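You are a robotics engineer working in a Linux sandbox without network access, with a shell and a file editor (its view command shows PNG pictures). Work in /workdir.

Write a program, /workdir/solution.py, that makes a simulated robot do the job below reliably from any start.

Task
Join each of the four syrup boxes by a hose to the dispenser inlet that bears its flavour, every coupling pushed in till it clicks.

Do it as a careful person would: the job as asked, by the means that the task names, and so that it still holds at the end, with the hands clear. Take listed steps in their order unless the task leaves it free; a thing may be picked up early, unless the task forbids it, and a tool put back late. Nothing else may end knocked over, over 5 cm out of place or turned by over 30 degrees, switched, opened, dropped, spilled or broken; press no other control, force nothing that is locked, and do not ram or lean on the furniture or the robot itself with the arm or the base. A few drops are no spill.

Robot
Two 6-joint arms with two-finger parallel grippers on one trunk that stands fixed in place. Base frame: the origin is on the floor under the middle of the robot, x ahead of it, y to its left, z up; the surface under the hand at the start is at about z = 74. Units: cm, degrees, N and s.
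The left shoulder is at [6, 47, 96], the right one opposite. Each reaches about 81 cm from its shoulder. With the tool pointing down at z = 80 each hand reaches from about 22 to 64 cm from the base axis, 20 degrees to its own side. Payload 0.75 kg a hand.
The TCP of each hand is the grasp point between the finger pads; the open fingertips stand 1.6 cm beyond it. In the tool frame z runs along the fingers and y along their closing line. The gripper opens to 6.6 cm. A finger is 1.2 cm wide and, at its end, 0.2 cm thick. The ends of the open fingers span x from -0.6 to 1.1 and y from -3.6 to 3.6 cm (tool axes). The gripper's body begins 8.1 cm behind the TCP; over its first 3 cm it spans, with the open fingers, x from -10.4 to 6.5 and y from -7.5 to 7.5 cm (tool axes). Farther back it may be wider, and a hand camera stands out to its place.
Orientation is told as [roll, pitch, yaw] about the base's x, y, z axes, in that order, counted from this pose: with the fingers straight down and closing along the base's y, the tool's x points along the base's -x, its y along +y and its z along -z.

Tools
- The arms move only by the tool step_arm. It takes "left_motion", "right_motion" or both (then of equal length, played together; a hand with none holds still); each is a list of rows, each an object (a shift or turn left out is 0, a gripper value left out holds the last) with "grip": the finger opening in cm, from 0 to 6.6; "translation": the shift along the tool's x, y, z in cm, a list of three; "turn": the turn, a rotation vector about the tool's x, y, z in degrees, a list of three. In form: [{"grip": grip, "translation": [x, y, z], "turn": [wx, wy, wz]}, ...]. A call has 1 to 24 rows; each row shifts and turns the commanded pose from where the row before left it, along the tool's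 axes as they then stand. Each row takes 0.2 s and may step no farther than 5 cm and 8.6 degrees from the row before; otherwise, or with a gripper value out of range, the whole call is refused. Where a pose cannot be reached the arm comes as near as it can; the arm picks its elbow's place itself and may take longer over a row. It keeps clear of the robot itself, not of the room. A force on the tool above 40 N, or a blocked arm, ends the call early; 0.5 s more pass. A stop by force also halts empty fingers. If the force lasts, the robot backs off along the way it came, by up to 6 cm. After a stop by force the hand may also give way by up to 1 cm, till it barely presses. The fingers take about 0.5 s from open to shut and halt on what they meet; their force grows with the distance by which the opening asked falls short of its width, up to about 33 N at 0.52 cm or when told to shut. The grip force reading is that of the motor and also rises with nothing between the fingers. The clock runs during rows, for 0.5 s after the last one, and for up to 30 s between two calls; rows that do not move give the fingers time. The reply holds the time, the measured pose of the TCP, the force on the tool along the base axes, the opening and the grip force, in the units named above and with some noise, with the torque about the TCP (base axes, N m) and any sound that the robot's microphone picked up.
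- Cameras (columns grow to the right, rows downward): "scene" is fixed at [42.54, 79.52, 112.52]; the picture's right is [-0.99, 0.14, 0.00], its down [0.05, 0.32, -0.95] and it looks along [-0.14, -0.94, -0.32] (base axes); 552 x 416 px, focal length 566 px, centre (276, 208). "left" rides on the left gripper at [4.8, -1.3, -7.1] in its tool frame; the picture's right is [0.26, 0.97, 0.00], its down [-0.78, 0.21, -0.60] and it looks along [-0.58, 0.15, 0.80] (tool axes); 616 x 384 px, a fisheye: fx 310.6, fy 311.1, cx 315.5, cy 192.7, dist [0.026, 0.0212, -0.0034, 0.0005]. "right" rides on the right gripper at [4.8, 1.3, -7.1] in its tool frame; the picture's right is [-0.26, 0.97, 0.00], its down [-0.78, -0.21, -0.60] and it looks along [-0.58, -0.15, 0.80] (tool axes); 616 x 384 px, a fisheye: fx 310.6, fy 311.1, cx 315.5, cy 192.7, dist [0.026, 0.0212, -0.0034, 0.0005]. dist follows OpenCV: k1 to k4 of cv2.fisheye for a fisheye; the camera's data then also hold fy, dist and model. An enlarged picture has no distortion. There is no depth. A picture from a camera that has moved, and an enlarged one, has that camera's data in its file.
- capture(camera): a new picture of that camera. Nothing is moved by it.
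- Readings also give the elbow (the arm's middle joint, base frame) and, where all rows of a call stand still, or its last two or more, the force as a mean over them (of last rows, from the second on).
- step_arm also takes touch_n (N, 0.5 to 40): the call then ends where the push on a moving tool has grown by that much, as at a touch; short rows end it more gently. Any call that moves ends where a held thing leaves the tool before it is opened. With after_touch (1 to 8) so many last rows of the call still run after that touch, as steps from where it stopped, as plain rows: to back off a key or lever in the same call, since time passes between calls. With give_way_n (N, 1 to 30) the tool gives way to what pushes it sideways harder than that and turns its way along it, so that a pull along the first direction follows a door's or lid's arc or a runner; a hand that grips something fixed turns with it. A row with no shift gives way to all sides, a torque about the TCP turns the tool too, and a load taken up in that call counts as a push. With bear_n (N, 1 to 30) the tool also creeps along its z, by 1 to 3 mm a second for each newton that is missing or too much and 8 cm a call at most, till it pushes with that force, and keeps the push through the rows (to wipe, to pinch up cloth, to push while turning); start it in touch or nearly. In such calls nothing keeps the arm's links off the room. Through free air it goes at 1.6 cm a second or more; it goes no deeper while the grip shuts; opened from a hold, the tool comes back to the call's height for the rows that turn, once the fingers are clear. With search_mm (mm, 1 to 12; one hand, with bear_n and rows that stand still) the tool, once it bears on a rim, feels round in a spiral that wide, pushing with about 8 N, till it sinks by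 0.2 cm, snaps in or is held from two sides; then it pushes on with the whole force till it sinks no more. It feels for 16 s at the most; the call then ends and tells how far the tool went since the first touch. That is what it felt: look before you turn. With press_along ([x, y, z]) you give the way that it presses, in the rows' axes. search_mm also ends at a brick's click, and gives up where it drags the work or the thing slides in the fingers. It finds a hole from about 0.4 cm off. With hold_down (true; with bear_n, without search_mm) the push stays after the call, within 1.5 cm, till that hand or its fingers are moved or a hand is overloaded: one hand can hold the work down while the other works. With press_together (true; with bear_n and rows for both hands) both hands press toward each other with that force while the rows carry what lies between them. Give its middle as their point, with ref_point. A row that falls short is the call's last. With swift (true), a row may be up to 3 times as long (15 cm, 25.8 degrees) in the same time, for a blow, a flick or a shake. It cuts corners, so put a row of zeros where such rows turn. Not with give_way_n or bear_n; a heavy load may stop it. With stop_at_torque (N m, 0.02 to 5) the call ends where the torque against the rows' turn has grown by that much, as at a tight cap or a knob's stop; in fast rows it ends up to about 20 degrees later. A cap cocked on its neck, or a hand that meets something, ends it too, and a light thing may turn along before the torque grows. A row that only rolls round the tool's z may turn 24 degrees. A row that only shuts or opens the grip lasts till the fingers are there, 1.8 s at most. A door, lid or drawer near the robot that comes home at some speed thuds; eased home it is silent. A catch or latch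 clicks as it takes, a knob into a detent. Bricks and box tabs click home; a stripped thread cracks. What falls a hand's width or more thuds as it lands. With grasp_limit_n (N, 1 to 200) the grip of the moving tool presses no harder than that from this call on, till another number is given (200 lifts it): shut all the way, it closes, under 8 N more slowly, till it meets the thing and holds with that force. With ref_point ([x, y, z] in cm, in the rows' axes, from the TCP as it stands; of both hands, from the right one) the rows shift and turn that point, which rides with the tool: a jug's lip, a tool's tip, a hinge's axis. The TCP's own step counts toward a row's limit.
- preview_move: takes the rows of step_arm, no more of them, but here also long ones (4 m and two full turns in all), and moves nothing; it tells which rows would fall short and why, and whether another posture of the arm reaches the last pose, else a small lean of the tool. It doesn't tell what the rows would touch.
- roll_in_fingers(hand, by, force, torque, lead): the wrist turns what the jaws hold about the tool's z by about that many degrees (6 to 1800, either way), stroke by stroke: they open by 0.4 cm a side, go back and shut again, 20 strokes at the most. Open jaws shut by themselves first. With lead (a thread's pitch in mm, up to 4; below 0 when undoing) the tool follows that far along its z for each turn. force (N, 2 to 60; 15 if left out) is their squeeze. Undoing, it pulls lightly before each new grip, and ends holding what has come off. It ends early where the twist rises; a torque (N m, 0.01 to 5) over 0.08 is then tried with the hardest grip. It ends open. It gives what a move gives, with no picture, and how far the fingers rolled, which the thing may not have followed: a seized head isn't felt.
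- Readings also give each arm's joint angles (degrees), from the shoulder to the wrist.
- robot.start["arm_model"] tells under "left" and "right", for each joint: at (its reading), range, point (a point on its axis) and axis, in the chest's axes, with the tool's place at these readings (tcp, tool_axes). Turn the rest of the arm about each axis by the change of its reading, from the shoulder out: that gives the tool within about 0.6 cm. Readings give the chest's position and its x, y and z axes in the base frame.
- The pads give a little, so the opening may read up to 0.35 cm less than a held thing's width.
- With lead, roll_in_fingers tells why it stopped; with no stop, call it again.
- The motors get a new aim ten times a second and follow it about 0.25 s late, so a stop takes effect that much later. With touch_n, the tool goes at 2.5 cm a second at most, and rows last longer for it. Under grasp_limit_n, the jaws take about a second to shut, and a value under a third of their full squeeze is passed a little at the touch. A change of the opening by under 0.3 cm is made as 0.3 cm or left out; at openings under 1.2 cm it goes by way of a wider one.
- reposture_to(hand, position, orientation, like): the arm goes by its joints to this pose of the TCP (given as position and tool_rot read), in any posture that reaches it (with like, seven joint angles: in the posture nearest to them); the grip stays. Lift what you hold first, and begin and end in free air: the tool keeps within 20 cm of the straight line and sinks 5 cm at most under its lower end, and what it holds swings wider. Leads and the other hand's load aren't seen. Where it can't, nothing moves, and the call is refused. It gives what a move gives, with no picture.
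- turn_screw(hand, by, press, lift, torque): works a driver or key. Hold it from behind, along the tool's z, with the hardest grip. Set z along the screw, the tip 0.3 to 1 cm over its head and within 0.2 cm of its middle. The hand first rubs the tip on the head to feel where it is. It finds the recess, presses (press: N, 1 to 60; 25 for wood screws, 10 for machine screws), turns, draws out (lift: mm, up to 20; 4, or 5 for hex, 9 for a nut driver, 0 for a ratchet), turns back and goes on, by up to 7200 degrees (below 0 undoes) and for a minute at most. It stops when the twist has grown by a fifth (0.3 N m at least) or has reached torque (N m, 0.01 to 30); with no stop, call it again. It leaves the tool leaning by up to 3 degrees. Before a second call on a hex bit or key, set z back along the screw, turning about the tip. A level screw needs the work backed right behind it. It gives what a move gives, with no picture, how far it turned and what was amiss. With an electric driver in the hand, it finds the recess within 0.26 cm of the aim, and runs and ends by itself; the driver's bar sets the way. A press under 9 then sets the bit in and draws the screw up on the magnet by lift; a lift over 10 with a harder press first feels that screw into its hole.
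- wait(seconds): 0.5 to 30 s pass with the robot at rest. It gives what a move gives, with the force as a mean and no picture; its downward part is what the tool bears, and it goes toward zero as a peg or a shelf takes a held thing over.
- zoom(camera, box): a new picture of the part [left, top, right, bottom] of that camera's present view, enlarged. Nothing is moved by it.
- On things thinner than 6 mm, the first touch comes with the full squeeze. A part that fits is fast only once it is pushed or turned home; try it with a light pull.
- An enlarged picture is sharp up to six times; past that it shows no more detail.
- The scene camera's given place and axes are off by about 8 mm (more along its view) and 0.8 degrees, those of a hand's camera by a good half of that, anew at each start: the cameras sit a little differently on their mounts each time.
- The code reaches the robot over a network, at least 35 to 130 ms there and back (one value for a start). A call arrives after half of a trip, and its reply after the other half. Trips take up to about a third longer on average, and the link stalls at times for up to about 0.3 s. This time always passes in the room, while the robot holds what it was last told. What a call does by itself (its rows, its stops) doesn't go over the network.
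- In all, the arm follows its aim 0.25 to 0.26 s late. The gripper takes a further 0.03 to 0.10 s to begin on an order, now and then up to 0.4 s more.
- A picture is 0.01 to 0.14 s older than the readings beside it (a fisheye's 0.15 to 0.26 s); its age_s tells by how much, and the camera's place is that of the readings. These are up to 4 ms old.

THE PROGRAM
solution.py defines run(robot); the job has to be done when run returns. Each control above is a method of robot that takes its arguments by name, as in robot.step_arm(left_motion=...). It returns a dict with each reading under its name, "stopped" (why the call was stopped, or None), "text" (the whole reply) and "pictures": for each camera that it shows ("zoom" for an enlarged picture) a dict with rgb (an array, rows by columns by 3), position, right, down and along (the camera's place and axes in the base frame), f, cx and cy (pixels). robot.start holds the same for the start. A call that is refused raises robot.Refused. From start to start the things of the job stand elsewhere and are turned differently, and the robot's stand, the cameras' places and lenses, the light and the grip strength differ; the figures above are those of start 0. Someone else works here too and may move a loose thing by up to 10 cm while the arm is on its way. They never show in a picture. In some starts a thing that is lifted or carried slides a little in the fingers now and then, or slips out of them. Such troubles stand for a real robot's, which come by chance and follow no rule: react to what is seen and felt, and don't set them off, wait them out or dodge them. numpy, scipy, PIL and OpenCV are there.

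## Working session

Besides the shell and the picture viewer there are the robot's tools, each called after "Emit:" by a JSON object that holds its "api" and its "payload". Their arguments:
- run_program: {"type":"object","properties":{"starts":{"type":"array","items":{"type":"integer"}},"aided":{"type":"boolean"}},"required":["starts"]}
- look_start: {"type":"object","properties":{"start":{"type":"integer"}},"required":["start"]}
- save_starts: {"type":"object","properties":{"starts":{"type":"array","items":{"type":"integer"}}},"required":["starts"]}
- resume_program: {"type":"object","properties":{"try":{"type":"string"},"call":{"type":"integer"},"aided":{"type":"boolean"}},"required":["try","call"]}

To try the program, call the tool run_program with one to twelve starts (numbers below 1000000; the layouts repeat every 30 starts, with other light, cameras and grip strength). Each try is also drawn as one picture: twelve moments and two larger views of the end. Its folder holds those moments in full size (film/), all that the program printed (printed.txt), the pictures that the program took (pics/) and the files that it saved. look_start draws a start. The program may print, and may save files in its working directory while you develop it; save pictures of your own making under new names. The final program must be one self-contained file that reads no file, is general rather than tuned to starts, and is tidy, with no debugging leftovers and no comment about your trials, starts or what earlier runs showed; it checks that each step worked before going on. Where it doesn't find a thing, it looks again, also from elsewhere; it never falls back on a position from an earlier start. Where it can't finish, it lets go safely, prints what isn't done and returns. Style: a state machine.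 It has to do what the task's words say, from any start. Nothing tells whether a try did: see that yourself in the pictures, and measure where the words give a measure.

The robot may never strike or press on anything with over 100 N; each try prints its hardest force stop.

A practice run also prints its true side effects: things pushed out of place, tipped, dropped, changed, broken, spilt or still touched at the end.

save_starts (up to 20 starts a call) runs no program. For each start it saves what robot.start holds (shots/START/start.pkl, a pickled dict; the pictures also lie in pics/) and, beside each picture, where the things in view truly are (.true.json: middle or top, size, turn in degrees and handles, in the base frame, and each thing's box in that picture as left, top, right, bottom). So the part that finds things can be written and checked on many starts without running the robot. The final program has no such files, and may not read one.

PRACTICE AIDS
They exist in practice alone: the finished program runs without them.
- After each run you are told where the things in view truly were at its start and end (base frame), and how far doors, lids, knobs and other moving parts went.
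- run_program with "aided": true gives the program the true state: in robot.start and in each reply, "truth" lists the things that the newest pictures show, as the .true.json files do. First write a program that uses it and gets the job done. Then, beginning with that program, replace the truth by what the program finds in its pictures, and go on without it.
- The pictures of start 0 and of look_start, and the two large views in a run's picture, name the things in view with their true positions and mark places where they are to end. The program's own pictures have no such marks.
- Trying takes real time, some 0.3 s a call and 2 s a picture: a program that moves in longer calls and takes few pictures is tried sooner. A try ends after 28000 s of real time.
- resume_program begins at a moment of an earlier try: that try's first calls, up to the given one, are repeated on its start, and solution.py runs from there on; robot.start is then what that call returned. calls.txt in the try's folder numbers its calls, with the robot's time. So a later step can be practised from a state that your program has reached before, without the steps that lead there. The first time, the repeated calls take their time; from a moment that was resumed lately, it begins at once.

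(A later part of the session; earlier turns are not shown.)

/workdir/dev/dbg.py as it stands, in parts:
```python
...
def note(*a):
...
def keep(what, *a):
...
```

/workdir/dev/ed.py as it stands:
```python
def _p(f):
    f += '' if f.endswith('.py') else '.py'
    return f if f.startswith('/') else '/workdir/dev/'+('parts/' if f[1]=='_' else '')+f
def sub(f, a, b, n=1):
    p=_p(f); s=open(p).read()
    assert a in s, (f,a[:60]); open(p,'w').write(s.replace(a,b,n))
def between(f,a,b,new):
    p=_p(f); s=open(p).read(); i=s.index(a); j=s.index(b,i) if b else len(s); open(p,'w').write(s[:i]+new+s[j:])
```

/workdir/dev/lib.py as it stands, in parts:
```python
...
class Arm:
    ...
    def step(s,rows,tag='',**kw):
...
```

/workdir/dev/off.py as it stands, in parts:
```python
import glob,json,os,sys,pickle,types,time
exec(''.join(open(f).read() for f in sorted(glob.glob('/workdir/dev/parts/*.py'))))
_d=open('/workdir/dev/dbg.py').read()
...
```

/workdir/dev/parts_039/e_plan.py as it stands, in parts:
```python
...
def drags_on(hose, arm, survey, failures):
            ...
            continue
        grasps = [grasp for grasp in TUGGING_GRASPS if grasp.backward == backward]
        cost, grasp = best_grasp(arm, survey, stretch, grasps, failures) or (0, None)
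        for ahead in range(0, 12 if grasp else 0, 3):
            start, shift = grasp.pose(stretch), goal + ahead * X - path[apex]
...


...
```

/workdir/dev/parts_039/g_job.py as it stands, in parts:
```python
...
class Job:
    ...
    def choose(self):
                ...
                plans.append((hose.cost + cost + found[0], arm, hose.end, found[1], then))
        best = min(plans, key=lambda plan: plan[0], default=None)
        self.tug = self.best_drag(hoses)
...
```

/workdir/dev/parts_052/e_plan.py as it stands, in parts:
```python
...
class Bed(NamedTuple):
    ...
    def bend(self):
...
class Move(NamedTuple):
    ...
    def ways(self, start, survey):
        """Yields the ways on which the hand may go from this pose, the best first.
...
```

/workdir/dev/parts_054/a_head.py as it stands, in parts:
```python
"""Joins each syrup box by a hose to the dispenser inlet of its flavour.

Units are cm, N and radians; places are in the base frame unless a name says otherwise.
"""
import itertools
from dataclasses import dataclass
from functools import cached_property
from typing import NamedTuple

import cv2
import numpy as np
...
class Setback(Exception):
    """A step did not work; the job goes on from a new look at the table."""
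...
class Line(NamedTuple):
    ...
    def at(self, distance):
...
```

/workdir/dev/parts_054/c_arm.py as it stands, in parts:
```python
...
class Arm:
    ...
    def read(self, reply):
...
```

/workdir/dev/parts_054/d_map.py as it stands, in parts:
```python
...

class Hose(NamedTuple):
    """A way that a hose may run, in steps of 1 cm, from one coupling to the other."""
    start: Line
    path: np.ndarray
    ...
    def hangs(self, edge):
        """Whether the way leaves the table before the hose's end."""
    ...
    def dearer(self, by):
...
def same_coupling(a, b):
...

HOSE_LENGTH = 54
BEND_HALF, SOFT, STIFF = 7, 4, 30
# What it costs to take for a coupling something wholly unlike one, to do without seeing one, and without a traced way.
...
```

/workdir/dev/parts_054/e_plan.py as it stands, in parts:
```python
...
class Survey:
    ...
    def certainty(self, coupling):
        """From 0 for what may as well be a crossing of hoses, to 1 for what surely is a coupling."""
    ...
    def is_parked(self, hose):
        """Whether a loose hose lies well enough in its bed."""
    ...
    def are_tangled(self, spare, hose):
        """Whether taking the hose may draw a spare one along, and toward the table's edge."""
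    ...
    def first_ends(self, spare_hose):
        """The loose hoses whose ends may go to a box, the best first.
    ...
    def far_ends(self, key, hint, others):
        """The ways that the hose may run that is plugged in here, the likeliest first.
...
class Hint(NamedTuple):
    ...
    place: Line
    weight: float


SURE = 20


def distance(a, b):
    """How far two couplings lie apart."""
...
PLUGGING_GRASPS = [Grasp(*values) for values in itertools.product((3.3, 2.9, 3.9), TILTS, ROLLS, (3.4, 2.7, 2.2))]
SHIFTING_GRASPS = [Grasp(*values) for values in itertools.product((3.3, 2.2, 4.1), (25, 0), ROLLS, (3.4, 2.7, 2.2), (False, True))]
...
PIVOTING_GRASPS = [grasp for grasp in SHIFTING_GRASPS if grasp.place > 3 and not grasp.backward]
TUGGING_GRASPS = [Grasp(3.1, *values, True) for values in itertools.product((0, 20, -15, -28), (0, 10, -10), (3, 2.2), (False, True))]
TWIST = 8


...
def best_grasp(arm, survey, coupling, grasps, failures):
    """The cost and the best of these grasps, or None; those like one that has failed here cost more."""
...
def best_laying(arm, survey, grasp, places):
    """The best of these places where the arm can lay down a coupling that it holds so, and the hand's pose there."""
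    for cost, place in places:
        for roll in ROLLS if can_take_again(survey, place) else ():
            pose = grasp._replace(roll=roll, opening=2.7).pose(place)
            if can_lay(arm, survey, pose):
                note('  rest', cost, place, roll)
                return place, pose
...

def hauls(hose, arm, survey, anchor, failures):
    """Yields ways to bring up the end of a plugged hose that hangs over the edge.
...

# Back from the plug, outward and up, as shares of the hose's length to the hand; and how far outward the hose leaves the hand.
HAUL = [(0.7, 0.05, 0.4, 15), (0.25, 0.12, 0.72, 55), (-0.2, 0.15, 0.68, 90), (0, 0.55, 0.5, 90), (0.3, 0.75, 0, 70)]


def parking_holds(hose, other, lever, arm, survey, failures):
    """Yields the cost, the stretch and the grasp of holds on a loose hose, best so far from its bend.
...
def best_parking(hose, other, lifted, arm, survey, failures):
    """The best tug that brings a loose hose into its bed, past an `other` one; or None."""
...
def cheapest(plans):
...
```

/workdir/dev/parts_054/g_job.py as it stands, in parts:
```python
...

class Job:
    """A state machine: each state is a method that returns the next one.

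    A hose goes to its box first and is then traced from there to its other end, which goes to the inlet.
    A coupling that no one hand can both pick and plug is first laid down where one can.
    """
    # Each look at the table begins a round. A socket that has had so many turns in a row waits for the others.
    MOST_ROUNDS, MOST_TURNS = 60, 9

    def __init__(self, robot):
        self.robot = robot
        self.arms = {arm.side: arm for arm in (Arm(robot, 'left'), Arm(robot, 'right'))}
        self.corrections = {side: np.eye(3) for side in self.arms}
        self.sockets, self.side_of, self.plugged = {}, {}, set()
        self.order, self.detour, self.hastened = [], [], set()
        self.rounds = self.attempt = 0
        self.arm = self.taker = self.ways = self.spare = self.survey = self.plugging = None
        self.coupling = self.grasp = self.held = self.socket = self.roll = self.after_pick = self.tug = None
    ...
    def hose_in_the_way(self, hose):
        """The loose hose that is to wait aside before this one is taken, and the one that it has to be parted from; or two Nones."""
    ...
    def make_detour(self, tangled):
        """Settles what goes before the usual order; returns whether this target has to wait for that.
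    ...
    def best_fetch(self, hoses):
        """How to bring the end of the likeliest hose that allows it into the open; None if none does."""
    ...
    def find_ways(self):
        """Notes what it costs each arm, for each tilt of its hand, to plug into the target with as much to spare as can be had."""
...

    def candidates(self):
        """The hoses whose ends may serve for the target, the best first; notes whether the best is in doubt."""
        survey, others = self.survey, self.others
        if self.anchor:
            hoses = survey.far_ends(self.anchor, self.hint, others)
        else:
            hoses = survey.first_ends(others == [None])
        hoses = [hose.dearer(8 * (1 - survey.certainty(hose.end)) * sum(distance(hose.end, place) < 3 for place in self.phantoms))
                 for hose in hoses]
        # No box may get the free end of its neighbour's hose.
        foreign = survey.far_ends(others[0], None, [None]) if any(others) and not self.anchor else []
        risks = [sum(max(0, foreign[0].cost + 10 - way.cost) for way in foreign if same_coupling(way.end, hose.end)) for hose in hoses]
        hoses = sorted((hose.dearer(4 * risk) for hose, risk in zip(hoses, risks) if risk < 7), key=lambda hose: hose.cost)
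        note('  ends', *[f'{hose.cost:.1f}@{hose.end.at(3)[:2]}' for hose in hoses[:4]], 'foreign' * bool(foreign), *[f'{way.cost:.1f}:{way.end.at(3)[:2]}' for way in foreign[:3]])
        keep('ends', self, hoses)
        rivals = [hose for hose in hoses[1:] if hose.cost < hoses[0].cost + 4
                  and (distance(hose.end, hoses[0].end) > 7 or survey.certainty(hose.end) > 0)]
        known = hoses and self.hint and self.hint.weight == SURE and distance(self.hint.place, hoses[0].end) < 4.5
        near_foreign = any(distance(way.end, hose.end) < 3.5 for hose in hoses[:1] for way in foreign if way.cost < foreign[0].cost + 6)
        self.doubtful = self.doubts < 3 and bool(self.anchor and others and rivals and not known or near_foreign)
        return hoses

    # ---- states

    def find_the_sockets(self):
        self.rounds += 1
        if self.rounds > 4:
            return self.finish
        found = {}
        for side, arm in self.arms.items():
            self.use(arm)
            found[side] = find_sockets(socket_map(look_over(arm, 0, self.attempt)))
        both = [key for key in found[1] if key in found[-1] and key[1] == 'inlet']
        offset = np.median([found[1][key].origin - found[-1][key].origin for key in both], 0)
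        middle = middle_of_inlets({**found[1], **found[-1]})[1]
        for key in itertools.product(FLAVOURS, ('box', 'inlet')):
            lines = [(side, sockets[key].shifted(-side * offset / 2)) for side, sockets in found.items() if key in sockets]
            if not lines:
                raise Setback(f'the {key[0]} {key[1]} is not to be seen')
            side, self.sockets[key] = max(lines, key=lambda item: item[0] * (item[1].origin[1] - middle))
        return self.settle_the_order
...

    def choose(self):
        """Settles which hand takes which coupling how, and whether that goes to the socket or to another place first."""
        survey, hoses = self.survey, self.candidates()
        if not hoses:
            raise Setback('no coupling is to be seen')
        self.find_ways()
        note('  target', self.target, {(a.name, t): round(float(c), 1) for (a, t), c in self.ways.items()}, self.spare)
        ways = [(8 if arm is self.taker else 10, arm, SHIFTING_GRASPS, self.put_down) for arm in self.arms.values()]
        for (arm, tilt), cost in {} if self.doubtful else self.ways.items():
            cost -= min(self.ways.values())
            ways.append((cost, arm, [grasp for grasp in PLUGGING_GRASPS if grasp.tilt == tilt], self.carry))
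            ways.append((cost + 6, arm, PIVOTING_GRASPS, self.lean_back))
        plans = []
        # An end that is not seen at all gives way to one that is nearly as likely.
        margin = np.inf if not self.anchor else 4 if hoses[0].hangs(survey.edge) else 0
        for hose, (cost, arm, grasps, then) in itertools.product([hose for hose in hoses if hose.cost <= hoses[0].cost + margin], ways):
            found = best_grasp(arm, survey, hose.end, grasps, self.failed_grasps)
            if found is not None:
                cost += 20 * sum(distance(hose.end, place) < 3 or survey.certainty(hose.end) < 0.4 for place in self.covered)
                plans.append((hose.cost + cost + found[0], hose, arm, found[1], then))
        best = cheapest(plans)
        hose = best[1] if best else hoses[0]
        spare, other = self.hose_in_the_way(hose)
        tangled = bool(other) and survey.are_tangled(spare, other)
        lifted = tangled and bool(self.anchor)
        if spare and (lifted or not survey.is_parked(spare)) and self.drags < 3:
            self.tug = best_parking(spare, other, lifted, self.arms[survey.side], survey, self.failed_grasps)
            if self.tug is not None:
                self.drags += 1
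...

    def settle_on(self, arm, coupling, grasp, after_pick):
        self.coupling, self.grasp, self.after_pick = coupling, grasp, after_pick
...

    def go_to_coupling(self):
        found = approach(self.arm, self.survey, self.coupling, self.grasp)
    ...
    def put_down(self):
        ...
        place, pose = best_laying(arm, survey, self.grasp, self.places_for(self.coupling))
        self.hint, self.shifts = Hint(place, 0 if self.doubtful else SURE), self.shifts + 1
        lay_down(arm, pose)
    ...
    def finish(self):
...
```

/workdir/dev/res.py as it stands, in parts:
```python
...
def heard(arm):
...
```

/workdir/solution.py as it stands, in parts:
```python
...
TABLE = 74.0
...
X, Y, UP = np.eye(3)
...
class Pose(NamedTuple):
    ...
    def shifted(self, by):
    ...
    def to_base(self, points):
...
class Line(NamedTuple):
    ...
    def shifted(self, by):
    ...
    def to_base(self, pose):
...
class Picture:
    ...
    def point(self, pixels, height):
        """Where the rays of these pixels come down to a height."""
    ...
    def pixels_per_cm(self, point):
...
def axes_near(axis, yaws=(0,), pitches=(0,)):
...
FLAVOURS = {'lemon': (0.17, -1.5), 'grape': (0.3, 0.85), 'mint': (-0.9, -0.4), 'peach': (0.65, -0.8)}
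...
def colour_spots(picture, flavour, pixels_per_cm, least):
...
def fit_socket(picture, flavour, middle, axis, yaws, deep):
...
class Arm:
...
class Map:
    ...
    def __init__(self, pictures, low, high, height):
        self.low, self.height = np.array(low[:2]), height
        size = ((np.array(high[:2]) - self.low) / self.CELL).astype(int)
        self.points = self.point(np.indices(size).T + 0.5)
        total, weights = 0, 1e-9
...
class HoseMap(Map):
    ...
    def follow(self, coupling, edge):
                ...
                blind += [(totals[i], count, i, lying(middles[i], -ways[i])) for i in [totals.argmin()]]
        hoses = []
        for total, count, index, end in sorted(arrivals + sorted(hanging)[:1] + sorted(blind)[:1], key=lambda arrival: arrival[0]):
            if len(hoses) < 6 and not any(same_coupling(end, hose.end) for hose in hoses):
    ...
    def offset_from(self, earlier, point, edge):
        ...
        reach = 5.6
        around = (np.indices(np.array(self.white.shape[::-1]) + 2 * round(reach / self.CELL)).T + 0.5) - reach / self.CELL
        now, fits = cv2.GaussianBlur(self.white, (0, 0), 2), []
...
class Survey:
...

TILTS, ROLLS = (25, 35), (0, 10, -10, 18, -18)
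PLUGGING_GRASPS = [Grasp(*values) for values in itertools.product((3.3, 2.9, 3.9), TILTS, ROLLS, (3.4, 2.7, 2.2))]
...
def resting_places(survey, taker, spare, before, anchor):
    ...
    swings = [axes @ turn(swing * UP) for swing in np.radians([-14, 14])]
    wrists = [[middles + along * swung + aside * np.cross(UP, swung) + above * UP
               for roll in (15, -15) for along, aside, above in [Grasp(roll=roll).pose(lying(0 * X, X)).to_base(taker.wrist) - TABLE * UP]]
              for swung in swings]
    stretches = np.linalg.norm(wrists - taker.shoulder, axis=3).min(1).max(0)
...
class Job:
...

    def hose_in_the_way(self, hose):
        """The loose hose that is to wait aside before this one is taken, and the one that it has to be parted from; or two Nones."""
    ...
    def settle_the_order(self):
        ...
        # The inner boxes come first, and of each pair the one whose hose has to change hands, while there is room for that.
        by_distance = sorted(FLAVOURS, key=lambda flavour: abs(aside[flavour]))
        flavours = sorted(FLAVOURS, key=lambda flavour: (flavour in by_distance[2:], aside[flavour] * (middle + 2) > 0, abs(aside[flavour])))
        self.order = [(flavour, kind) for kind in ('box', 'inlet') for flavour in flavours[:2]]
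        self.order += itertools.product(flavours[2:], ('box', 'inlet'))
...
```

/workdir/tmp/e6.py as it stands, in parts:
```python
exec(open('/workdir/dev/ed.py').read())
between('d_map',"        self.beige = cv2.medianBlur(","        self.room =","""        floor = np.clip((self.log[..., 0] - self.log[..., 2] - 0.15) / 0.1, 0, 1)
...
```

```bash
cd /workdir; python3 - <<'E'
exec(open('/workdir/dev/ed.py').read())
between('a_head','"""Joins each','import itertools','''"""Joins each syrup box by a hose to the dispenser inlet of its flavour.

A hand's camera maps one side of the table, where the hoses are traced and the sockets found by their colours.
A hand then takes one coupling, leads it into its socket by sight and presses until the click is heard.
The state machine that strings this together is the class Job, at the end.

Units are cm and N; angles are in radians, but the hand's tilt, roll and twist in degrees.
Places are in the base frame unless a name says otherwise.
"""
''')
# constants before their use
s=open('/workdir/dev/parts/d_map.py').read(); i=s.index('HOSE_LENGTH = 54'); consts=s[i:].rstrip()+'\n'; s=s[:i].rstrip()+'\n\n'
consts=consts.replace('BEND_HALF, SOFT, STIFF','# Half the length of the bend in the middle of a hose, and what curving costs within it and outside it.\nBEND_HALF, SOFT, STIFF')
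s=s.replace('class Hose(NamedTuple):',consts+'\n\nclass Hose(NamedTuple):'); open('/workdir/dev/parts/d_map.py','w').write(s)
sub('e_plan','''    weight: float


SURE = 20
''','''    weight: float
''')
sub('g_job','0 if self.doubtful else SURE','0 if self.doubtful else self.SURE')
sub('e_plan','''# Back from the plug, outward and up, as shares of the hose's length to the hand; and how far outward the hose leaves the hand.
HAUL = [(0.7, 0.05, 0.4, 15), (0.25, 0.12, 0.72, 55), (-0.2, 0.15, 0.68, 90), (0, 0.55, 0.5, 90), (0.3, 0.75, 0, 70)]


''','')
sub('e_plan','''def hauls(hose''','''# Back from the plug, outward and up, as shares of the hose's length to the hand; and the hand's swing outward in degrees.
HAUL = [(0.7, 0.05, 0.4, 15), (0.25, 0.12, 0.72, 55), (-0.2, 0.15, 0.68, 90), (0, 0.55, 0.5, 90), (0.3, 0.75, 0, 70)]


def hauls(hose''')
sub('e_plan','TWIST = 8\n','# How far the hand twists either way while it presses a coupling home.\nTWIST = 8\n')
between('g_job','class Job:','    def __init__','''class Job:
    """A state machine: each state is a method that returns the next one.

    find_the_sockets -> settle_the_order -> look -> choose -> go_to_coupling -> pick, and from there
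        [lean_back ->] carry -> insert -> press [-> regrip -> press]    plugs the coupling in,
        put_down                                                        lays it where it is better taken, or
        draw_free                                                       tugs a hose clear of the others;
    then release -> look, until all is plugged or the rounds are used up -> finish.

    A hose goes to its box first and is then traced from there to its other end, which goes to the inlet.
    """
    # Each look at the table begins a round. A socket that has had so many turns in a row waits for the others.
    MOST_ROUNDS, MOST_TURNS = 60, 9
    # The weight of a hint about a coupling that the hand itself has laid down.
    SURE = 20

''')
between('g_job','    def candidates(self):','    # ---- states','''    def candidates(self):
        """The hoses whose ends may serve for the target, the best first; notes whether the best is in doubt."""
        survey, anchor, others = self.survey, self.anchor, self.others
        hoses = survey.far_ends(anchor, self.hint, others) if anchor else survey.first_ends(others == [None])
        # No box may get the free end of its neighbour's hose.
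        foreign = survey.far_ends(others[0], None, [None]) if any(others) and not anchor else []
        ranked = []
        for hose in hoses:
            risk = sum(max(0, foreign[0].cost + 10 - way.cost) for way in foreign if same_coupling(way.end, hose.end))
            misses = sum(distance(hose.end, place) < 3 for place in self.phantoms)
            if risk < 7:
                ranked.append(hose.dearer(4 * risk + 8 * misses * (1 - survey.certainty(hose.end))))
        if not ranked:
            raise Setback('no coupling is to be seen')
        best, *rest = sorted(ranked, key=lambda hose: hose.cost)
        note('  ends', *[f'{hose.cost:.1f}@{hose.end.at(3)[:2]}' for hose in [best] + rest[:3]], 'foreign' * bool(foreign), *[f'{way.cost:.1f}:{way.end.at(3)[:2]}' for way in foreign[:3]])
        keep('ends', self, [best] + rest)
        rivalled = any(hose.cost < best.cost + 4 and (distance(hose.end, best.end) > 7 or survey.certainty(hose.end) > 0)
                       for hose in rest)
        known = self.hint and self.hint.weight == self.SURE and distance(self.hint.place, best.end) < 4.5
        near_foreign = any(distance(way.end, best.end) < 3.5 and way.cost < foreign[0].cost + 6 for way in foreign)
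        self.doubtful = self.doubts < 3 and bool(anchor and others and rivalled and not known or near_foreign)
        return [best] + rest

    def best_plan(self, hoses):
        """The best way to take the end of one of these hoses, or None. An end that is in doubt is only laid in the open."""
        survey, options, plans = self.survey, [], []
        for arm in self.arms.values():
            options.append((8 if arm is self.taker else 10, arm, SHIFTING_GRASPS, self.put_down))
        for (arm, tilt), cost in [] if self.doubtful else self.ways.items():
            cost -= min(self.ways.values())
            options.append((cost, arm, [grasp for grasp in PLUGGING_GRASPS if grasp.tilt == tilt], self.carry))
            options.append((cost + 6, arm, PIVOTING_GRASPS, self.lean_back))
        # Any loose hose will do for a box. An end that is not seen at all gives way to one that is nearly as likely.
        margin = np.inf if not self.anchor else 4 if hoses[0].hangs(survey.edge) else 0
        for hose in [hose for hose in hoses if hose.cost <= hoses[0].cost + margin]:
            misses = sum(distance(hose.end, place) < 3 or survey.certainty(hose.end) < 0.4 for place in self.covered)
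            for cost, arm, grasps, then in options:
                found = best_grasp(arm, survey, hose.end, grasps, self.failed_grasps)
                if found is not None:
                    plans.append(Plan(hose.cost + cost + found[0] + 20 * misses, hose, arm, found[1], then))
        return cheapest(plans)

''')
between('g_job','    def choose(self):','    def settle_on(','''    def choose(self):
        """Settles which hand takes which coupling how, or which hose has to be tugged aside first."""
        survey, hoses = self.survey, self.candidates()
        self.find_ways()
        note('  target', self.target, {(a.name, t): round(float(c), 1) for (a, t), c in self.ways.items()}, self.spare)
        plan = self.best_plan(hoses)
        spare, other = self.hose_in_the_way(plan.hose if plan else hoses[0])
        tangled = bool(other) and survey.are_tangled(spare, other)
        lifted = tangled and bool(self.anchor)
        if spare and (lifted or not survey.is_parked(spare)) and self.drags < 3:
            self.tug = best_parking(spare, other, lifted, self.arms[survey.side], survey, self.failed_grasps)
            if self.tug is not None:
                self.drags += 1
                return self.settle_on(self.tug.arm, self.tug.stretch, self.tug.grasp, self.draw_free)
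        if self.others == [None] and self.make_detour(tangled):
            return self.look
        self.doubts += self.doubtful
        if self.doubtful and self.doubts == 1:
            raise Setback('it is not clear which coupling ends the hose')
        if plan is None or plan.cost > hoses[0].cost + 20:
            self.tug = self.best_fetch(hoses)
            if self.tug is not None and (plan is None or self.tug.cost + 14 < plan.cost):
                return self.settle_on(self.tug.arm, self.tug.stretch, self.tug.grasp, self.draw_free)
        if plan is None:
            raise Setback('no coupling can be grasped')
        return self.settle_on(plan.arm, plan.hose.end, plan.grasp, plan.then)

''')
sub('g_job','class Job:','''class Plan(NamedTuple):
    """Which arm takes the end of which hose how, and the state that follows."""
    cost: float
    hose: Hose
    arm: Arm
    grasp: Grasp
    then: Callable


class Job:''')
sub('a_head','from typing import NamedTuple','from typing import Callable, NamedTuple')
sub('e_plan','key=lambda plan: plan[0], default=None','key=lambda plan: plan.cost, default=None')
sub('g_job','self.ways = self.spare =','self.ways = self.leeway =')
s=open('/workdir/dev/parts/g_job.py').read().replace('self.spare','self.leeway')
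# settle_on is a helper, not a state
i=s.index('    def settle_on('); j=s.index('    def go_to_coupling'); blk=s[i:j]; s=s[:i]+s[j:]; s=s.replace('    # ---- states\n',blk+'    # ---- states\n')
open('/workdir/dev/parts/g_job.py','w').write(s)
E
grep -n "" dev/parts/*.py | awk -F: '{l=$0; sub(/^[^:]*:[^:]*:/,"",l); if (length(l)>128 && l !~ /note\(/) print $0}' | sed 's/dev\/parts\///'
```

```text
d_map.py:87:    shifts = {key: [point - line.at(SOCKET.middle) for flavour, point in spots if flavour == key[0]] for key, line in known.items()}
d_map.py:97:        sockets[key] = line.shifted(min(near, key=lambda shift: shift[0] + 0.3 * np.linalg.norm(shift - common), default=common))
d_map.py:260:                hanging.append((costs[i] + HANGING + 6 * max(0, 1 - ahead), count, i, lying(points[i] - (length + 3 - count) * X, X)))
d_map.py:263:                columns, rows = np.clip((middles[:, :2] - self.low) / self.CELL, 0, np.array(self.white.shape[::-1]) - 1).astype(int).T
d_map.py:269:        for total, count, index, end in sorted(arrivals + sorted(hanging)[:1] + sorted(blind)[:1], key=lambda arrival: arrival[0]):
e_plan.py:99:        return {key for key in self.seen & self.keys if abs(self.sockets[key].origin - self.map.eye)[1] < 24 and bare(self.plugged[key])}
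e_plan.py:174:            cost += spare_hose * 1.2 * max(0, self.seclusion(hose) - rearmost) - 25 * self.is_slipping(hose) * self.certainty(coupling)
e_plan.py:180:        return 12 * sum(certainty for coupling, certainty in self.plain if not any(same_coupling(coupling, end) for end in used))
e_plan.py:244:        blocks = [(key, size) for key in sockets for size in [self.SPOUT] + self.BODIES[key[1]] + [self.PLUG] * (key in plugged)]
e_plan.py:306:SHIFTING_GRASPS = [Grasp(*values) for values in itertools.product((3.3, 2.2, 4.1), (25, 0), ROLLS, (3.4, 2.7, 2.2), (False, True))]
e_plan.py:309:TUGGING_GRASPS = [Grasp(3.1, *values, True) for values in itertools.product((0, 20, -15, -28), (0, 10, -10), (3, 2.2), (False, True))]
e_plan.py:322:             + sum(3 + 2 * (grasp.place == other.place) + 2 * (grasp.opening == other.opening) for other in failed) for grasp in grasps]
e_plan.py:401:               for roll in (15, -15) for along, aside, above in [Grasp(roll=roll).pose(lying(0 * X, X)).to_base(taker.wrist) - TABLE * UP]]
e_plan.py:411:    return (arm.stretch(pose) < arm.REACH and all(arm.reaches(each, spare=1) for each in (pose, pose.raised_to(CARRY_HEIGHT + 2)))
e_plan.py:449:            found = best_grasp(arm, survey, stretch, [grasp for grasp in TUGGING_GRASPS if grasp.backward == backward], failures)
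e_plan.py:458:            and min(survey.obstacles.hand_clearance(pose, 1) for pair in zip(poses, poses[1:]) for pose in arm.route(*pair)) > 0.4)
e_plan.py:468:        drawn_back = [pose for pose in (start.shifted(back * stretch.axis + 4 * UP) for back in (6, 2)) if arm.reaches(pose, spare=1)]
e_plan.py:475:                yield Tug(hose.cost + cost + place_cost + 0.4 * free, arm, stretch, grasp, way, anchor is not None, Hint(place, 3))
e_plan.py:508:        cost += sum(lower * (1 - abs(j - HOSE_LENGTH / 2) / 35) * (2 + 8 * np.exp(-((i - at) / 12) ** 2)) for at, j, lower in crossings)
e_plan.py:530:    # The fingers take a leg, since they would flatten the bend; nearer its end if the hose goes broadside, or that would swing back.
f_hand.py:35:    flat, steep = (axes_near(level, (-12, -6, 0, 6, 12), pitches) for pitches in [(-12, -6, 0, 5, 10, 15), (-18, -8, 0, 12, 20, 28)])
f_hand.py:36:    for sideways, deep, axes in [(1.8, 1.5, flat), (2.8, 2, steep)] if roughly else [(0.6, 0.5, [guess.axis]), (0.8, 1.5, flat)]:
f_hand.py:111:    """Draws a gently gripped hose along, step by step. A hose that comes taut drags or pries at the fingers; then the hand goes back."""
f_hand.py:189:    spots = overview.point(np.reshape(colour_spots(overview, flavour, overview.pixels_per_cm(middle), 0.06), (-1, 2)), middle[2])
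f_hand.py:224:            self.socket = fit_socket(arm.close_up(self.overview, middle, 3.5), flavour, middle, socket.axis, range(-10, 11, 5), 1.5)
g_job.py:101:        """For a second hose with a free end on the target's side: the socket that holds its other end, or None if it is loose."""
g_job.py:103:                if side == self.side_of[self.target[0]] and flavour != self.target[0] and (flavour, 'inlet') not in self.plugged]
g_job.py:106:        """The loose hose that is to wait aside before this one is taken, and the one that it has to be parted from; or two Nones."""
g_job.py:149:        return resting_places(self.survey, self.taker, min(2 * self.shifts + 3, 8), coupling, self.survey.plugged.get(self.anchor))
g_job.py:152:        """Notes what it costs each arm, for each tilt of its hand, to plug into the target with as much to spare as can be had."""
g_job.py:241:        flavours = sorted(FLAVOURS, key=lambda flavour: (flavour in by_distance[2:], aside[flavour] * (middle + 2) > 0, abs(aside[flavour])))
```

```bash
cd /workdir; python3 - <<'E'
exec(open('/workdir/dev/ed.py').read())
def wrap(f,a,before,indent):
    """break the line containing a just before `before`"""
    p=_p(f); L=open(p).read().split('\n'); k=[i for i,l in enumerate(L) if a in l]; assert len(k)==1,(a,k); l=L[k[0]]; j=l.index(before, l.index(a))
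    L[k[0]]=l[:j].rstrip()+'\n'+' '*indent+l[j:]; open(p,'w').write('\n'.join(L))
wrap('d_map','shifts = {key: [point','for key, line in known',14)
sub('d_map','''        sockets[key] = line.shifted(min(near, key=lambda shift: shift[0] + 0.3 * np.linalg.norm(shift - common), default=common))
''','''        foremost = min(near, key=lambda shift: shift[0] + 0.3 * np.linalg.norm(shift - common), default=common)
        sockets[key] = line.shifted(foremost)
''')
sub('d_map','''                hanging.append((costs[i] + HANGING + 6 * max(0, 1 - ahead), count, i, lying(points[i] - (length + 3 - count) * X, X)))
''','''                end = lying(points[i] - (length + 3 - count) * X, X)
                hanging.append((costs[i] + HANGING + 6 * max(0, 1 - ahead), count, i, end))
''')
sub('d_map','''                columns, rows = np.clip((middles[:, :2] - self.low) / self.CELL, 0, np.array(self.white.shape[::-1]) - 1).astype(int).T
''','''                columns, rows = np.clip((middles[:, :2] - self.low) / self.CELL, 0, self.size - 1).astype(int).T
''')
sub('d_map','''        size = ((np.array(high[:2]) - self.low) / self.CELL).astype(int)
        self.points = self.point(np.indices(size).T + 0.5)''','''        self.size = ((np.array(high[:2]) - self.low) / self.CELL).astype(int)
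        self.points = self.point(np.indices(self.size).T + 0.5)''')
sub('d_map','np.indices(np.array(self.white.shape[::-1]) + 2 * round','np.indices(self.size + 2 * round')
sub('d_map','''        hoses = []
        for total, count, index, end in sorted(arrivals + sorted(hanging)[:1] + sorted(blind)[:1], key=lambda arrival: arrival[0]):''','''        hoses, arrivals = [], arrivals + sorted(hanging)[:1] + sorted(blind)[:1]
        for total, count, index, end in sorted(arrivals, key=lambda arrival: arrival[0]):''')
wrap('e_plan','return {key for key in self.seen & self.keys','if abs(',16)
sub('e_plan','''max(0, self.seclusion(hose) - rearmost) - 25 *''','''max(0, self.seclusion(hose) - rearmost)
            cost -= 25 *''')
wrap('e_plan','return 12 * sum(certainty','if not any',24)
wrap('e_plan','blocks = [(key, size) for key','for size in',18)
between('e_plan','TILTS, ROLLS =','# How far the hand twists','''def all_grasps(**choices):
    return [Grasp(**dict(zip(choices, values))) for values in itertools.product(*choices.values())]


TILTS, ROLLS, OPENINGS = (25, 35), (0, 10, -10, 18, -18), (3.4, 2.7, 2.2)
PLUGGING_GRASPS = all_grasps(place=(3.3, 2.9, 3.9), tilt=TILTS, roll=ROLLS, opening=OPENINGS)
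SHIFTING_GRASPS = all_grasps(place=(3.3, 2.2, 4.1), tilt=(25, 0), roll=ROLLS, opening=OPENINGS, backward=(False, True))
SHIFTING_GRASPS += all_grasps(tilt=(25, 0), roll=(27, -27), opening=(2.5,))
PIVOTING_GRASPS = [grasp for grasp in SHIFTING_GRASPS if grasp.place > 3 and not grasp.backward]
TUGGING_GRASPS = all_grasps(place=(3.1,), tilt=(0, 20, -15, -28), roll=ROLLS[:3], opening=(3, 2.2), backward=(False, True),
                            on_hose=(True,))
''')
wrap('e_plan','+ sum(3 + 2 * (grasp.place == other.place)','for grasp in grasps',13)
sub('e_plan','''    wrists = [[middles + along * swung + aside * np.cross(UP, swung) + above * UP
               for roll in (15, -15) for along, aside, above in [Grasp(roll=roll).pose(lying(0 * X, X)).to_base(taker.wrist) - TABLE * UP]]
              for swung in swings]''','''    leans = [Grasp(roll=roll).pose(lying(0 * X, X)).to_base(taker.wrist) - TABLE * UP for roll in (15, -15)]
    wrists = [[middles + along * swung + aside * np.cross(UP, swung) + above * UP for along, aside, above in leans]
              for swung in swings]''')
wrap('e_plan','return (arm.stretch(pose) < arm.REACH and all','and all(',12)
sub('e_plan','''            found = best_grasp(arm, survey, stretch, [grasp for grasp in TUGGING_GRASPS if grasp.backward == backward], failures)
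''','''            grasps = [grasp for grasp in TUGGING_GRASPS if grasp.backward == backward]
            found = best_grasp(arm, survey, stretch, grasps, failures)
''')
wrap('e_plan','and min(survey.obstacles.hand_clearance(pose, 1)','for pair in',20)
sub('e_plan','''        drawn_back = [pose for pose in (start.shifted(back * stretch.axis + 4 * UP) for back in (6, 2)) if arm.reaches(pose, spare=1)]
''','''        drawn_back = [start.shifted(back * stretch.axis + 4 * UP) for back in (6, 2)]
        drawn_back = [pose for pose in drawn_back if arm.reaches(pose, spare=1)]
''')
wrap('e_plan','yield Tug(hose.cost + cost + place_cost','anchor is not None',26)
sub('e_plan','''        cost += sum(lower * (1 - abs(j - HOSE_LENGTH / 2) / 35) * (2 + 8 * np.exp(-((i - at) / 12) ** 2)) for at, j, lower in crossings)
''','''        for at, j, lower in crossings:
            cost += lower * (1 - abs(j - HOSE_LENGTH / 2) / 35) * (2 + 8 * np.exp(-((i - at) / 12) ** 2))
''')
sub('e_plan','''    # The fingers take a leg, since they would flatten the bend; nearer its end if the hose goes broadside, or that would swing back.
''','''    # The fingers take a leg, since they would flatten the bend.
    # They take it nearer to its end if the hose is to go broadside, or the end would swing back.
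''')
sub('f_hand','''    flat, steep = (axes_near(level, (-12, -6, 0, 6, 12), pitches) for pitches in [(-12, -6, 0, 5, 10, 15), (-18, -8, 0, 12, 20, 28)])
    for sideways, deep, axes in [(1.8, 1.5, flat), (2.8, 2, steep)] if roughly else [(0.6, 0.5, [guess.axis]), (0.8, 1.5, flat)]:
''','''    yaws = range(-12, 13, 6)
    flat, steep = axes_near(level, yaws, (-12, -6, 0, 5, 10, 15)), axes_near(level, yaws, (-18, -8, 0, 12, 20, 28))
    searches = [(1.8, 1.5, flat), (2.8, 2, steep)] if roughly else [(0.6, 0.5, [guess.axis]), (0.8, 1.5, flat)]
    for sideways, deep, axes in searches:
''')
sub('f_hand','''step by step. A hose that comes taut drags or pries at the fingers; then the hand goes back."""''','''step by step. If it comes taut and drags or pries, the hand goes back."""''')
sub('f_hand','''    spots = overview.point(np.reshape(colour_spots(overview, flavour, overview.pixels_per_cm(middle), 0.06), (-1, 2)), middle[2])
''','''    pixels = colour_spots(overview, flavour, overview.pixels_per_cm(middle), 0.06)
    spots = overview.point(np.reshape(pixels, (-1, 2)), middle[2])
''')
sub('f_hand','''            self.socket = fit_socket(arm.close_up(self.overview, middle, 3.5), flavour, middle, socket.axis, range(-10, 11, 5), 1.5)
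''','''            picture = arm.close_up(self.overview, middle, 3.5)
            self.socket = fit_socket(picture, flavour, middle, socket.axis, range(-10, 11, 5), 1.5)
''')
between('g_job','''        """For a second hose with a free end''','    def hose_in_the_way','''        """For a second hose with a free end on this side: the socket that holds its other end, or None if it is loose."""
        flavours = [name for name in FLAVOURS if self.side_of[name] == self.side_of[self.target[0]] and name != self.target[0]]
        return [(name, 'box') if (name, 'box') in self.plugged else None
                for name in flavours if (name, 'inlet') not in self.plugged]

''')
sub('g_job','''"""The loose hose that is to wait aside before this one is taken, and the one that it has to be parted from; or two Nones."""''','''"""The loose hose that is to wait aside before this one is taken, and the hose to part it from; None for either."""''')
sub('g_job','''        return resting_places(self.survey, self.taker, min(2 * self.shifts + 3, 8), coupling, self.survey.plugged.get(self.anchor))
''','''        spare = min(2 * self.shifts + 3, 8)
        return resting_places(self.survey, self.taker, spare, coupling, self.survey.plugged.get(self.anchor))
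''')
sub('g_job','''to plug into the target with as much to spare as can be had."""''','''to plug into the target with the most leeway to be had."""''')
sub('g_job','''        by_distance = sorted(FLAVOURS, key=lambda flavour: abs(aside[flavour]))
        flavours = sorted(FLAVOURS, key=lambda flavour: (flavour in by_distance[2:], aside[flavour] * (middle + 2) > 0, abs(aside[flavour])))
''','''        by_distance = sorted(FLAVOURS, key=lambda flavour: abs(aside[flavour]))
        flavours = sorted(by_distance, key=lambda flavour: (flavour in by_distance[2:], aside[flavour] * (middle + 2) > 0))
''')
E
cat > dev/final.py <<'E'
"""writes /workdir/solution.py without the development hooks"""
import glob,re,ast
src=''.join(open(f).read() for f in sorted(glob.glob('/workdir/dev/parts/*.py')))
src='\n'.join(l for l in src.split('\n') if not re.match(r'\s*(note|keep)\(',l))
src=re.sub(r'\n+(# -{30,} )',r'\n\n\n\1',src).rstrip()+'\n'
tree=ast.parse(src); open('/workdir/solution.py','w').write(src)
names=[n.id for n in ast.walk(tree) if isinstance(n,ast.Name) and isinstance(n.ctx,ast.Load)]+[n.attr for n in ast.walk(tree) if isinstance(n,ast.Attribute) and isinstance(n.ctx,ast.Load)]
for n in ast.walk(tree):
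    if isinstance(n,(ast.FunctionDef,ast.ClassDef)) and n.name not in names and not n.name.startswith('__'): print('unused def',n.name)
    if isinstance(n,ast.Attribute) and isinstance(n.ctx,ast.Store) and n.attr not in names: print('unused attr',n.attr)
    if isinstance(n,ast.FunctionDef):
        loads={m.id for m in ast.walk(n) if isinstance(m,ast.Name) and isinstance(m.ctx,ast.Load)}
        for m in ast.walk(n):
            if isinstance(m,ast.Name) and isinstance(m.ctx,ast.Store) and m.id not in loads and m.id!='_': print('unused local',n.name,m.id)
        for a in n.args.args:
            if a.arg not in loads and a.arg!='self': print('unused arg',n.name,a.arg)
import builtins
stores={n.id for n in ast.walk(tree) if isinstance(n,ast.Name) and isinstance(n.ctx,ast.Store)}|{n.name for n in ast.walk(tree) if isinstance(n,(ast.FunctionDef,ast.ClassDef,ast.ExceptHandler))}|{n.arg for n in ast.walk(tree) if isinstance(n,ast.arg)}|{(n.asname or n.name) for n in ast.walk(tree) if isinstance(n,ast.alias)}|set(dir(builtins))
print('undefined',{n.id for n in ast.walk(tree) if isinstance(n,ast.Name)}-stores,'| unused globals',[t.id for n in tree.body if isinstance(n,ast.Assign) for t in ast.walk(n) if isinstance(t,ast.Name) and t.id not in names])
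print(len(src.splitlines()),'lines; long:',[i+1 for i,l in enumerate(src.splitlines()) if len(l)>128])
E
python3 dev/final.py;  export OMP_NUM_THREADS=1 OPENBLAS_NUM_THREADS=1; SHOW="plan" python3 dev/oc.py 054s16:64 054s16:97 054s16:98 054s16:166 054s9:41 054s9:3 054s4:132 053s20:63 | cut -c1-220; grep -h "  plan" runs/054_start16/log.txt runs/054_start9/log.txt runs/054_start4/log.txt | grep -E "#(64|98|166|42|3|132)$" | cut -c1-200
```

```text
unused local best_laying cost
unused arg outline eye
undefined set() | unused globals []
2149 lines; long: []
054s16:98   plan 0.00 left L([59.52 30.29 74.9 ] [-0.92  0.38  0.  ]) Grasp(place=3.3, tilt=25, roll=10, opening=3.4, backward=False, on_hose=False, deeper=0) lean_back  3s
054s16:64   plan 0.00 left L([34.48 36.23 74.9 ] [-0.99  0.14  0.  ]) Grasp(place=3.1, tilt=0, roll=0, opening=3, backward=False, on_hose=True, deeper=0) draw_free  tug 3.7 top 36 5s
054s16:166   plan 0.00 left L([44.42 51.25 74.9 ] [-0.06 -1.    0.  ]) Grasp(place=3.1, tilt=0, roll=0, opening=3, backward=False, on_hose=True, deeper=0) draw_free  tug 0.9 top 7 3s
054s9:41   plan 0.00 right L([ 45.38 -50.13  74.9 ] [-0.28 -0.96  0.  ]) Grasp(place=3.1, tilt=0, roll=0, opening=3, backward=False, on_hose=True, deeper=0) draw_free  tug 2.9 top 36 4s
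054s9:3   plan 0.00 right L([ 33.   -42.82  74.9 ] [0.2  0.98 0.  ]) Grasp(place=3.1, tilt=0, roll=0, opening=3, backward=False, on_hose=True, deeper=0) draw_free  tug 2.4 top 7 5s
054s4:132   plan 0.00 right L([ 42.76 -13.58  74.9 ] [-0.99 -0.17  0.  ]) Grasp(place=3.1, tilt=0, roll=0, opening=3, backward=False, on_hose=True, deeper=0) draw_free  tug 2.2 top 9 7s
053s20:63   plan 0.00 left L([53.55 37.83 74.9 ] [-0.97  0.26  0.  ]) Grasp(place=4.1, tilt=25, roll=18, opening=2.2, backward=False, on_hose=False, deeper=0) lean_back  6s
  plan 0.00 right L([ 47.51 -28.18  74.9 ] [0.03 1.   0.  ]) Grasp(place=3.1, tilt=0, roll=0, opening=3, backward=False, on_hose=True, deeper=0) draw_free  #3
  plan 0.00 left L([34.48 36.23 74.9 ] [-0.99  0.14  0.  ]) Grasp(place=3.1, tilt=0, roll=0, opening=3, backward=False, on_hose=True, deeper=0) draw_free  #64
  plan 0.00 left L([59.52 30.29 74.9 ] [-0.92  0.38  0.  ]) Grasp(place=4.1, tilt=25, roll=10, opening=2.7, backward=False, on_hose=False, deeper=0) lean_back  #98
  plan 0.00 left L([44.42 51.25 74.9 ] [-0.06 -1.    0.  ]) Grasp(place=3.1, tilt=0, roll=0, opening=3, backward=False, on_hose=True, deeper=0) draw_free  #166
  plan 0.00 right L([ 33.   -42.82  74.9 ] [0.2  0.98 0.  ]) Grasp(place=3.1, tilt=0, roll=0, opening=3, backward=False, on_hose=True, deeper=0) draw_free  #3
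  plan 0.00 right L([ 47.61 -28.07  74.9 ] [-0.13 -0.99  0.  ]) Grasp(place=3.3, tilt=25, roll=-10, opening=3.4, backward=False, on_hose=False, deeper=0) carry  #42
  plan 0.00 right L([ 33.24 -27.35  74.9 ] [0.26 0.96 0.  ]) Grasp(place=3.1, tilt=0, roll=0, opening=3, backward=False, on_hose=True, deeper=0) draw_free  #3
  plan 0.00 left L([32.8   6.07 74.9 ] [ 0.13 -0.99  0.  ]) Grasp(place=3.3, tilt=0, roll=0, opening=3.4, backward=False, on_hose=False, deeper=0) lean_back  #64
  plan 0.00 right L([ 42.76 -13.58  74.9 ] [-0.99 -0.17  0.  ]) Grasp(place=3.1, tilt=0, roll=0, opening=3, backward=False, on_hose=True, deeper=0) draw_free  #132multiprocessing.pool.RemoteTraceback: 
"""
Traceback (most recent call last):
  File "/workdir/dev/oc.py", line 13, in one
    j=job_of(f"/workdir/runs/{run.replace('s','_start')}/s{int(n):03d}.pkl"); j.doubts=1; t=time.process_time()
  File "/workdir/dev/oc.py", line 5, in job_of
    d=pickle.load(open(f,'rb')); st=int(f.split('_start')[1].split('/')[0])
                  ~~~~^^^^^^^^
FileNotFoundError: [Errno 2] No such file or directory: '/workdir/runs/054_start16/s097.pkl'
"""

The above exception was the direct cause of the following exception:

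Traceback (most recent call last):
  File "/workdir/dev/oc.py", line 22, in <module>
    with Pool(2) as P: T=P.map(one,sys.argv[1:])
                         ~~~~~^^^^^^^^^^^^^^^^^^
FileNotFoundError: [Errno 2] No such file or directory: '/workdir/runs/054_start16/s097.pkl'
```

```bash
cd /workdir; sed -i 's/    for cost, place in places:\n        for roll in ROLLS if/XX/' dev/parts/e_plan.py; python3 - <<'E'
exec(open('/workdir/dev/ed.py').read())
sub('e_plan','''    for cost, place in places:
        for roll in ROLLS if''','''    for _, place in places:
        for roll in ROLLS if''')
sub('e_plan',"note('  rest', cost, place, roll)","note('  rest', _, place, roll)")
E
dev/build.sh dev/dbg.py
```

```text
(no output)
```

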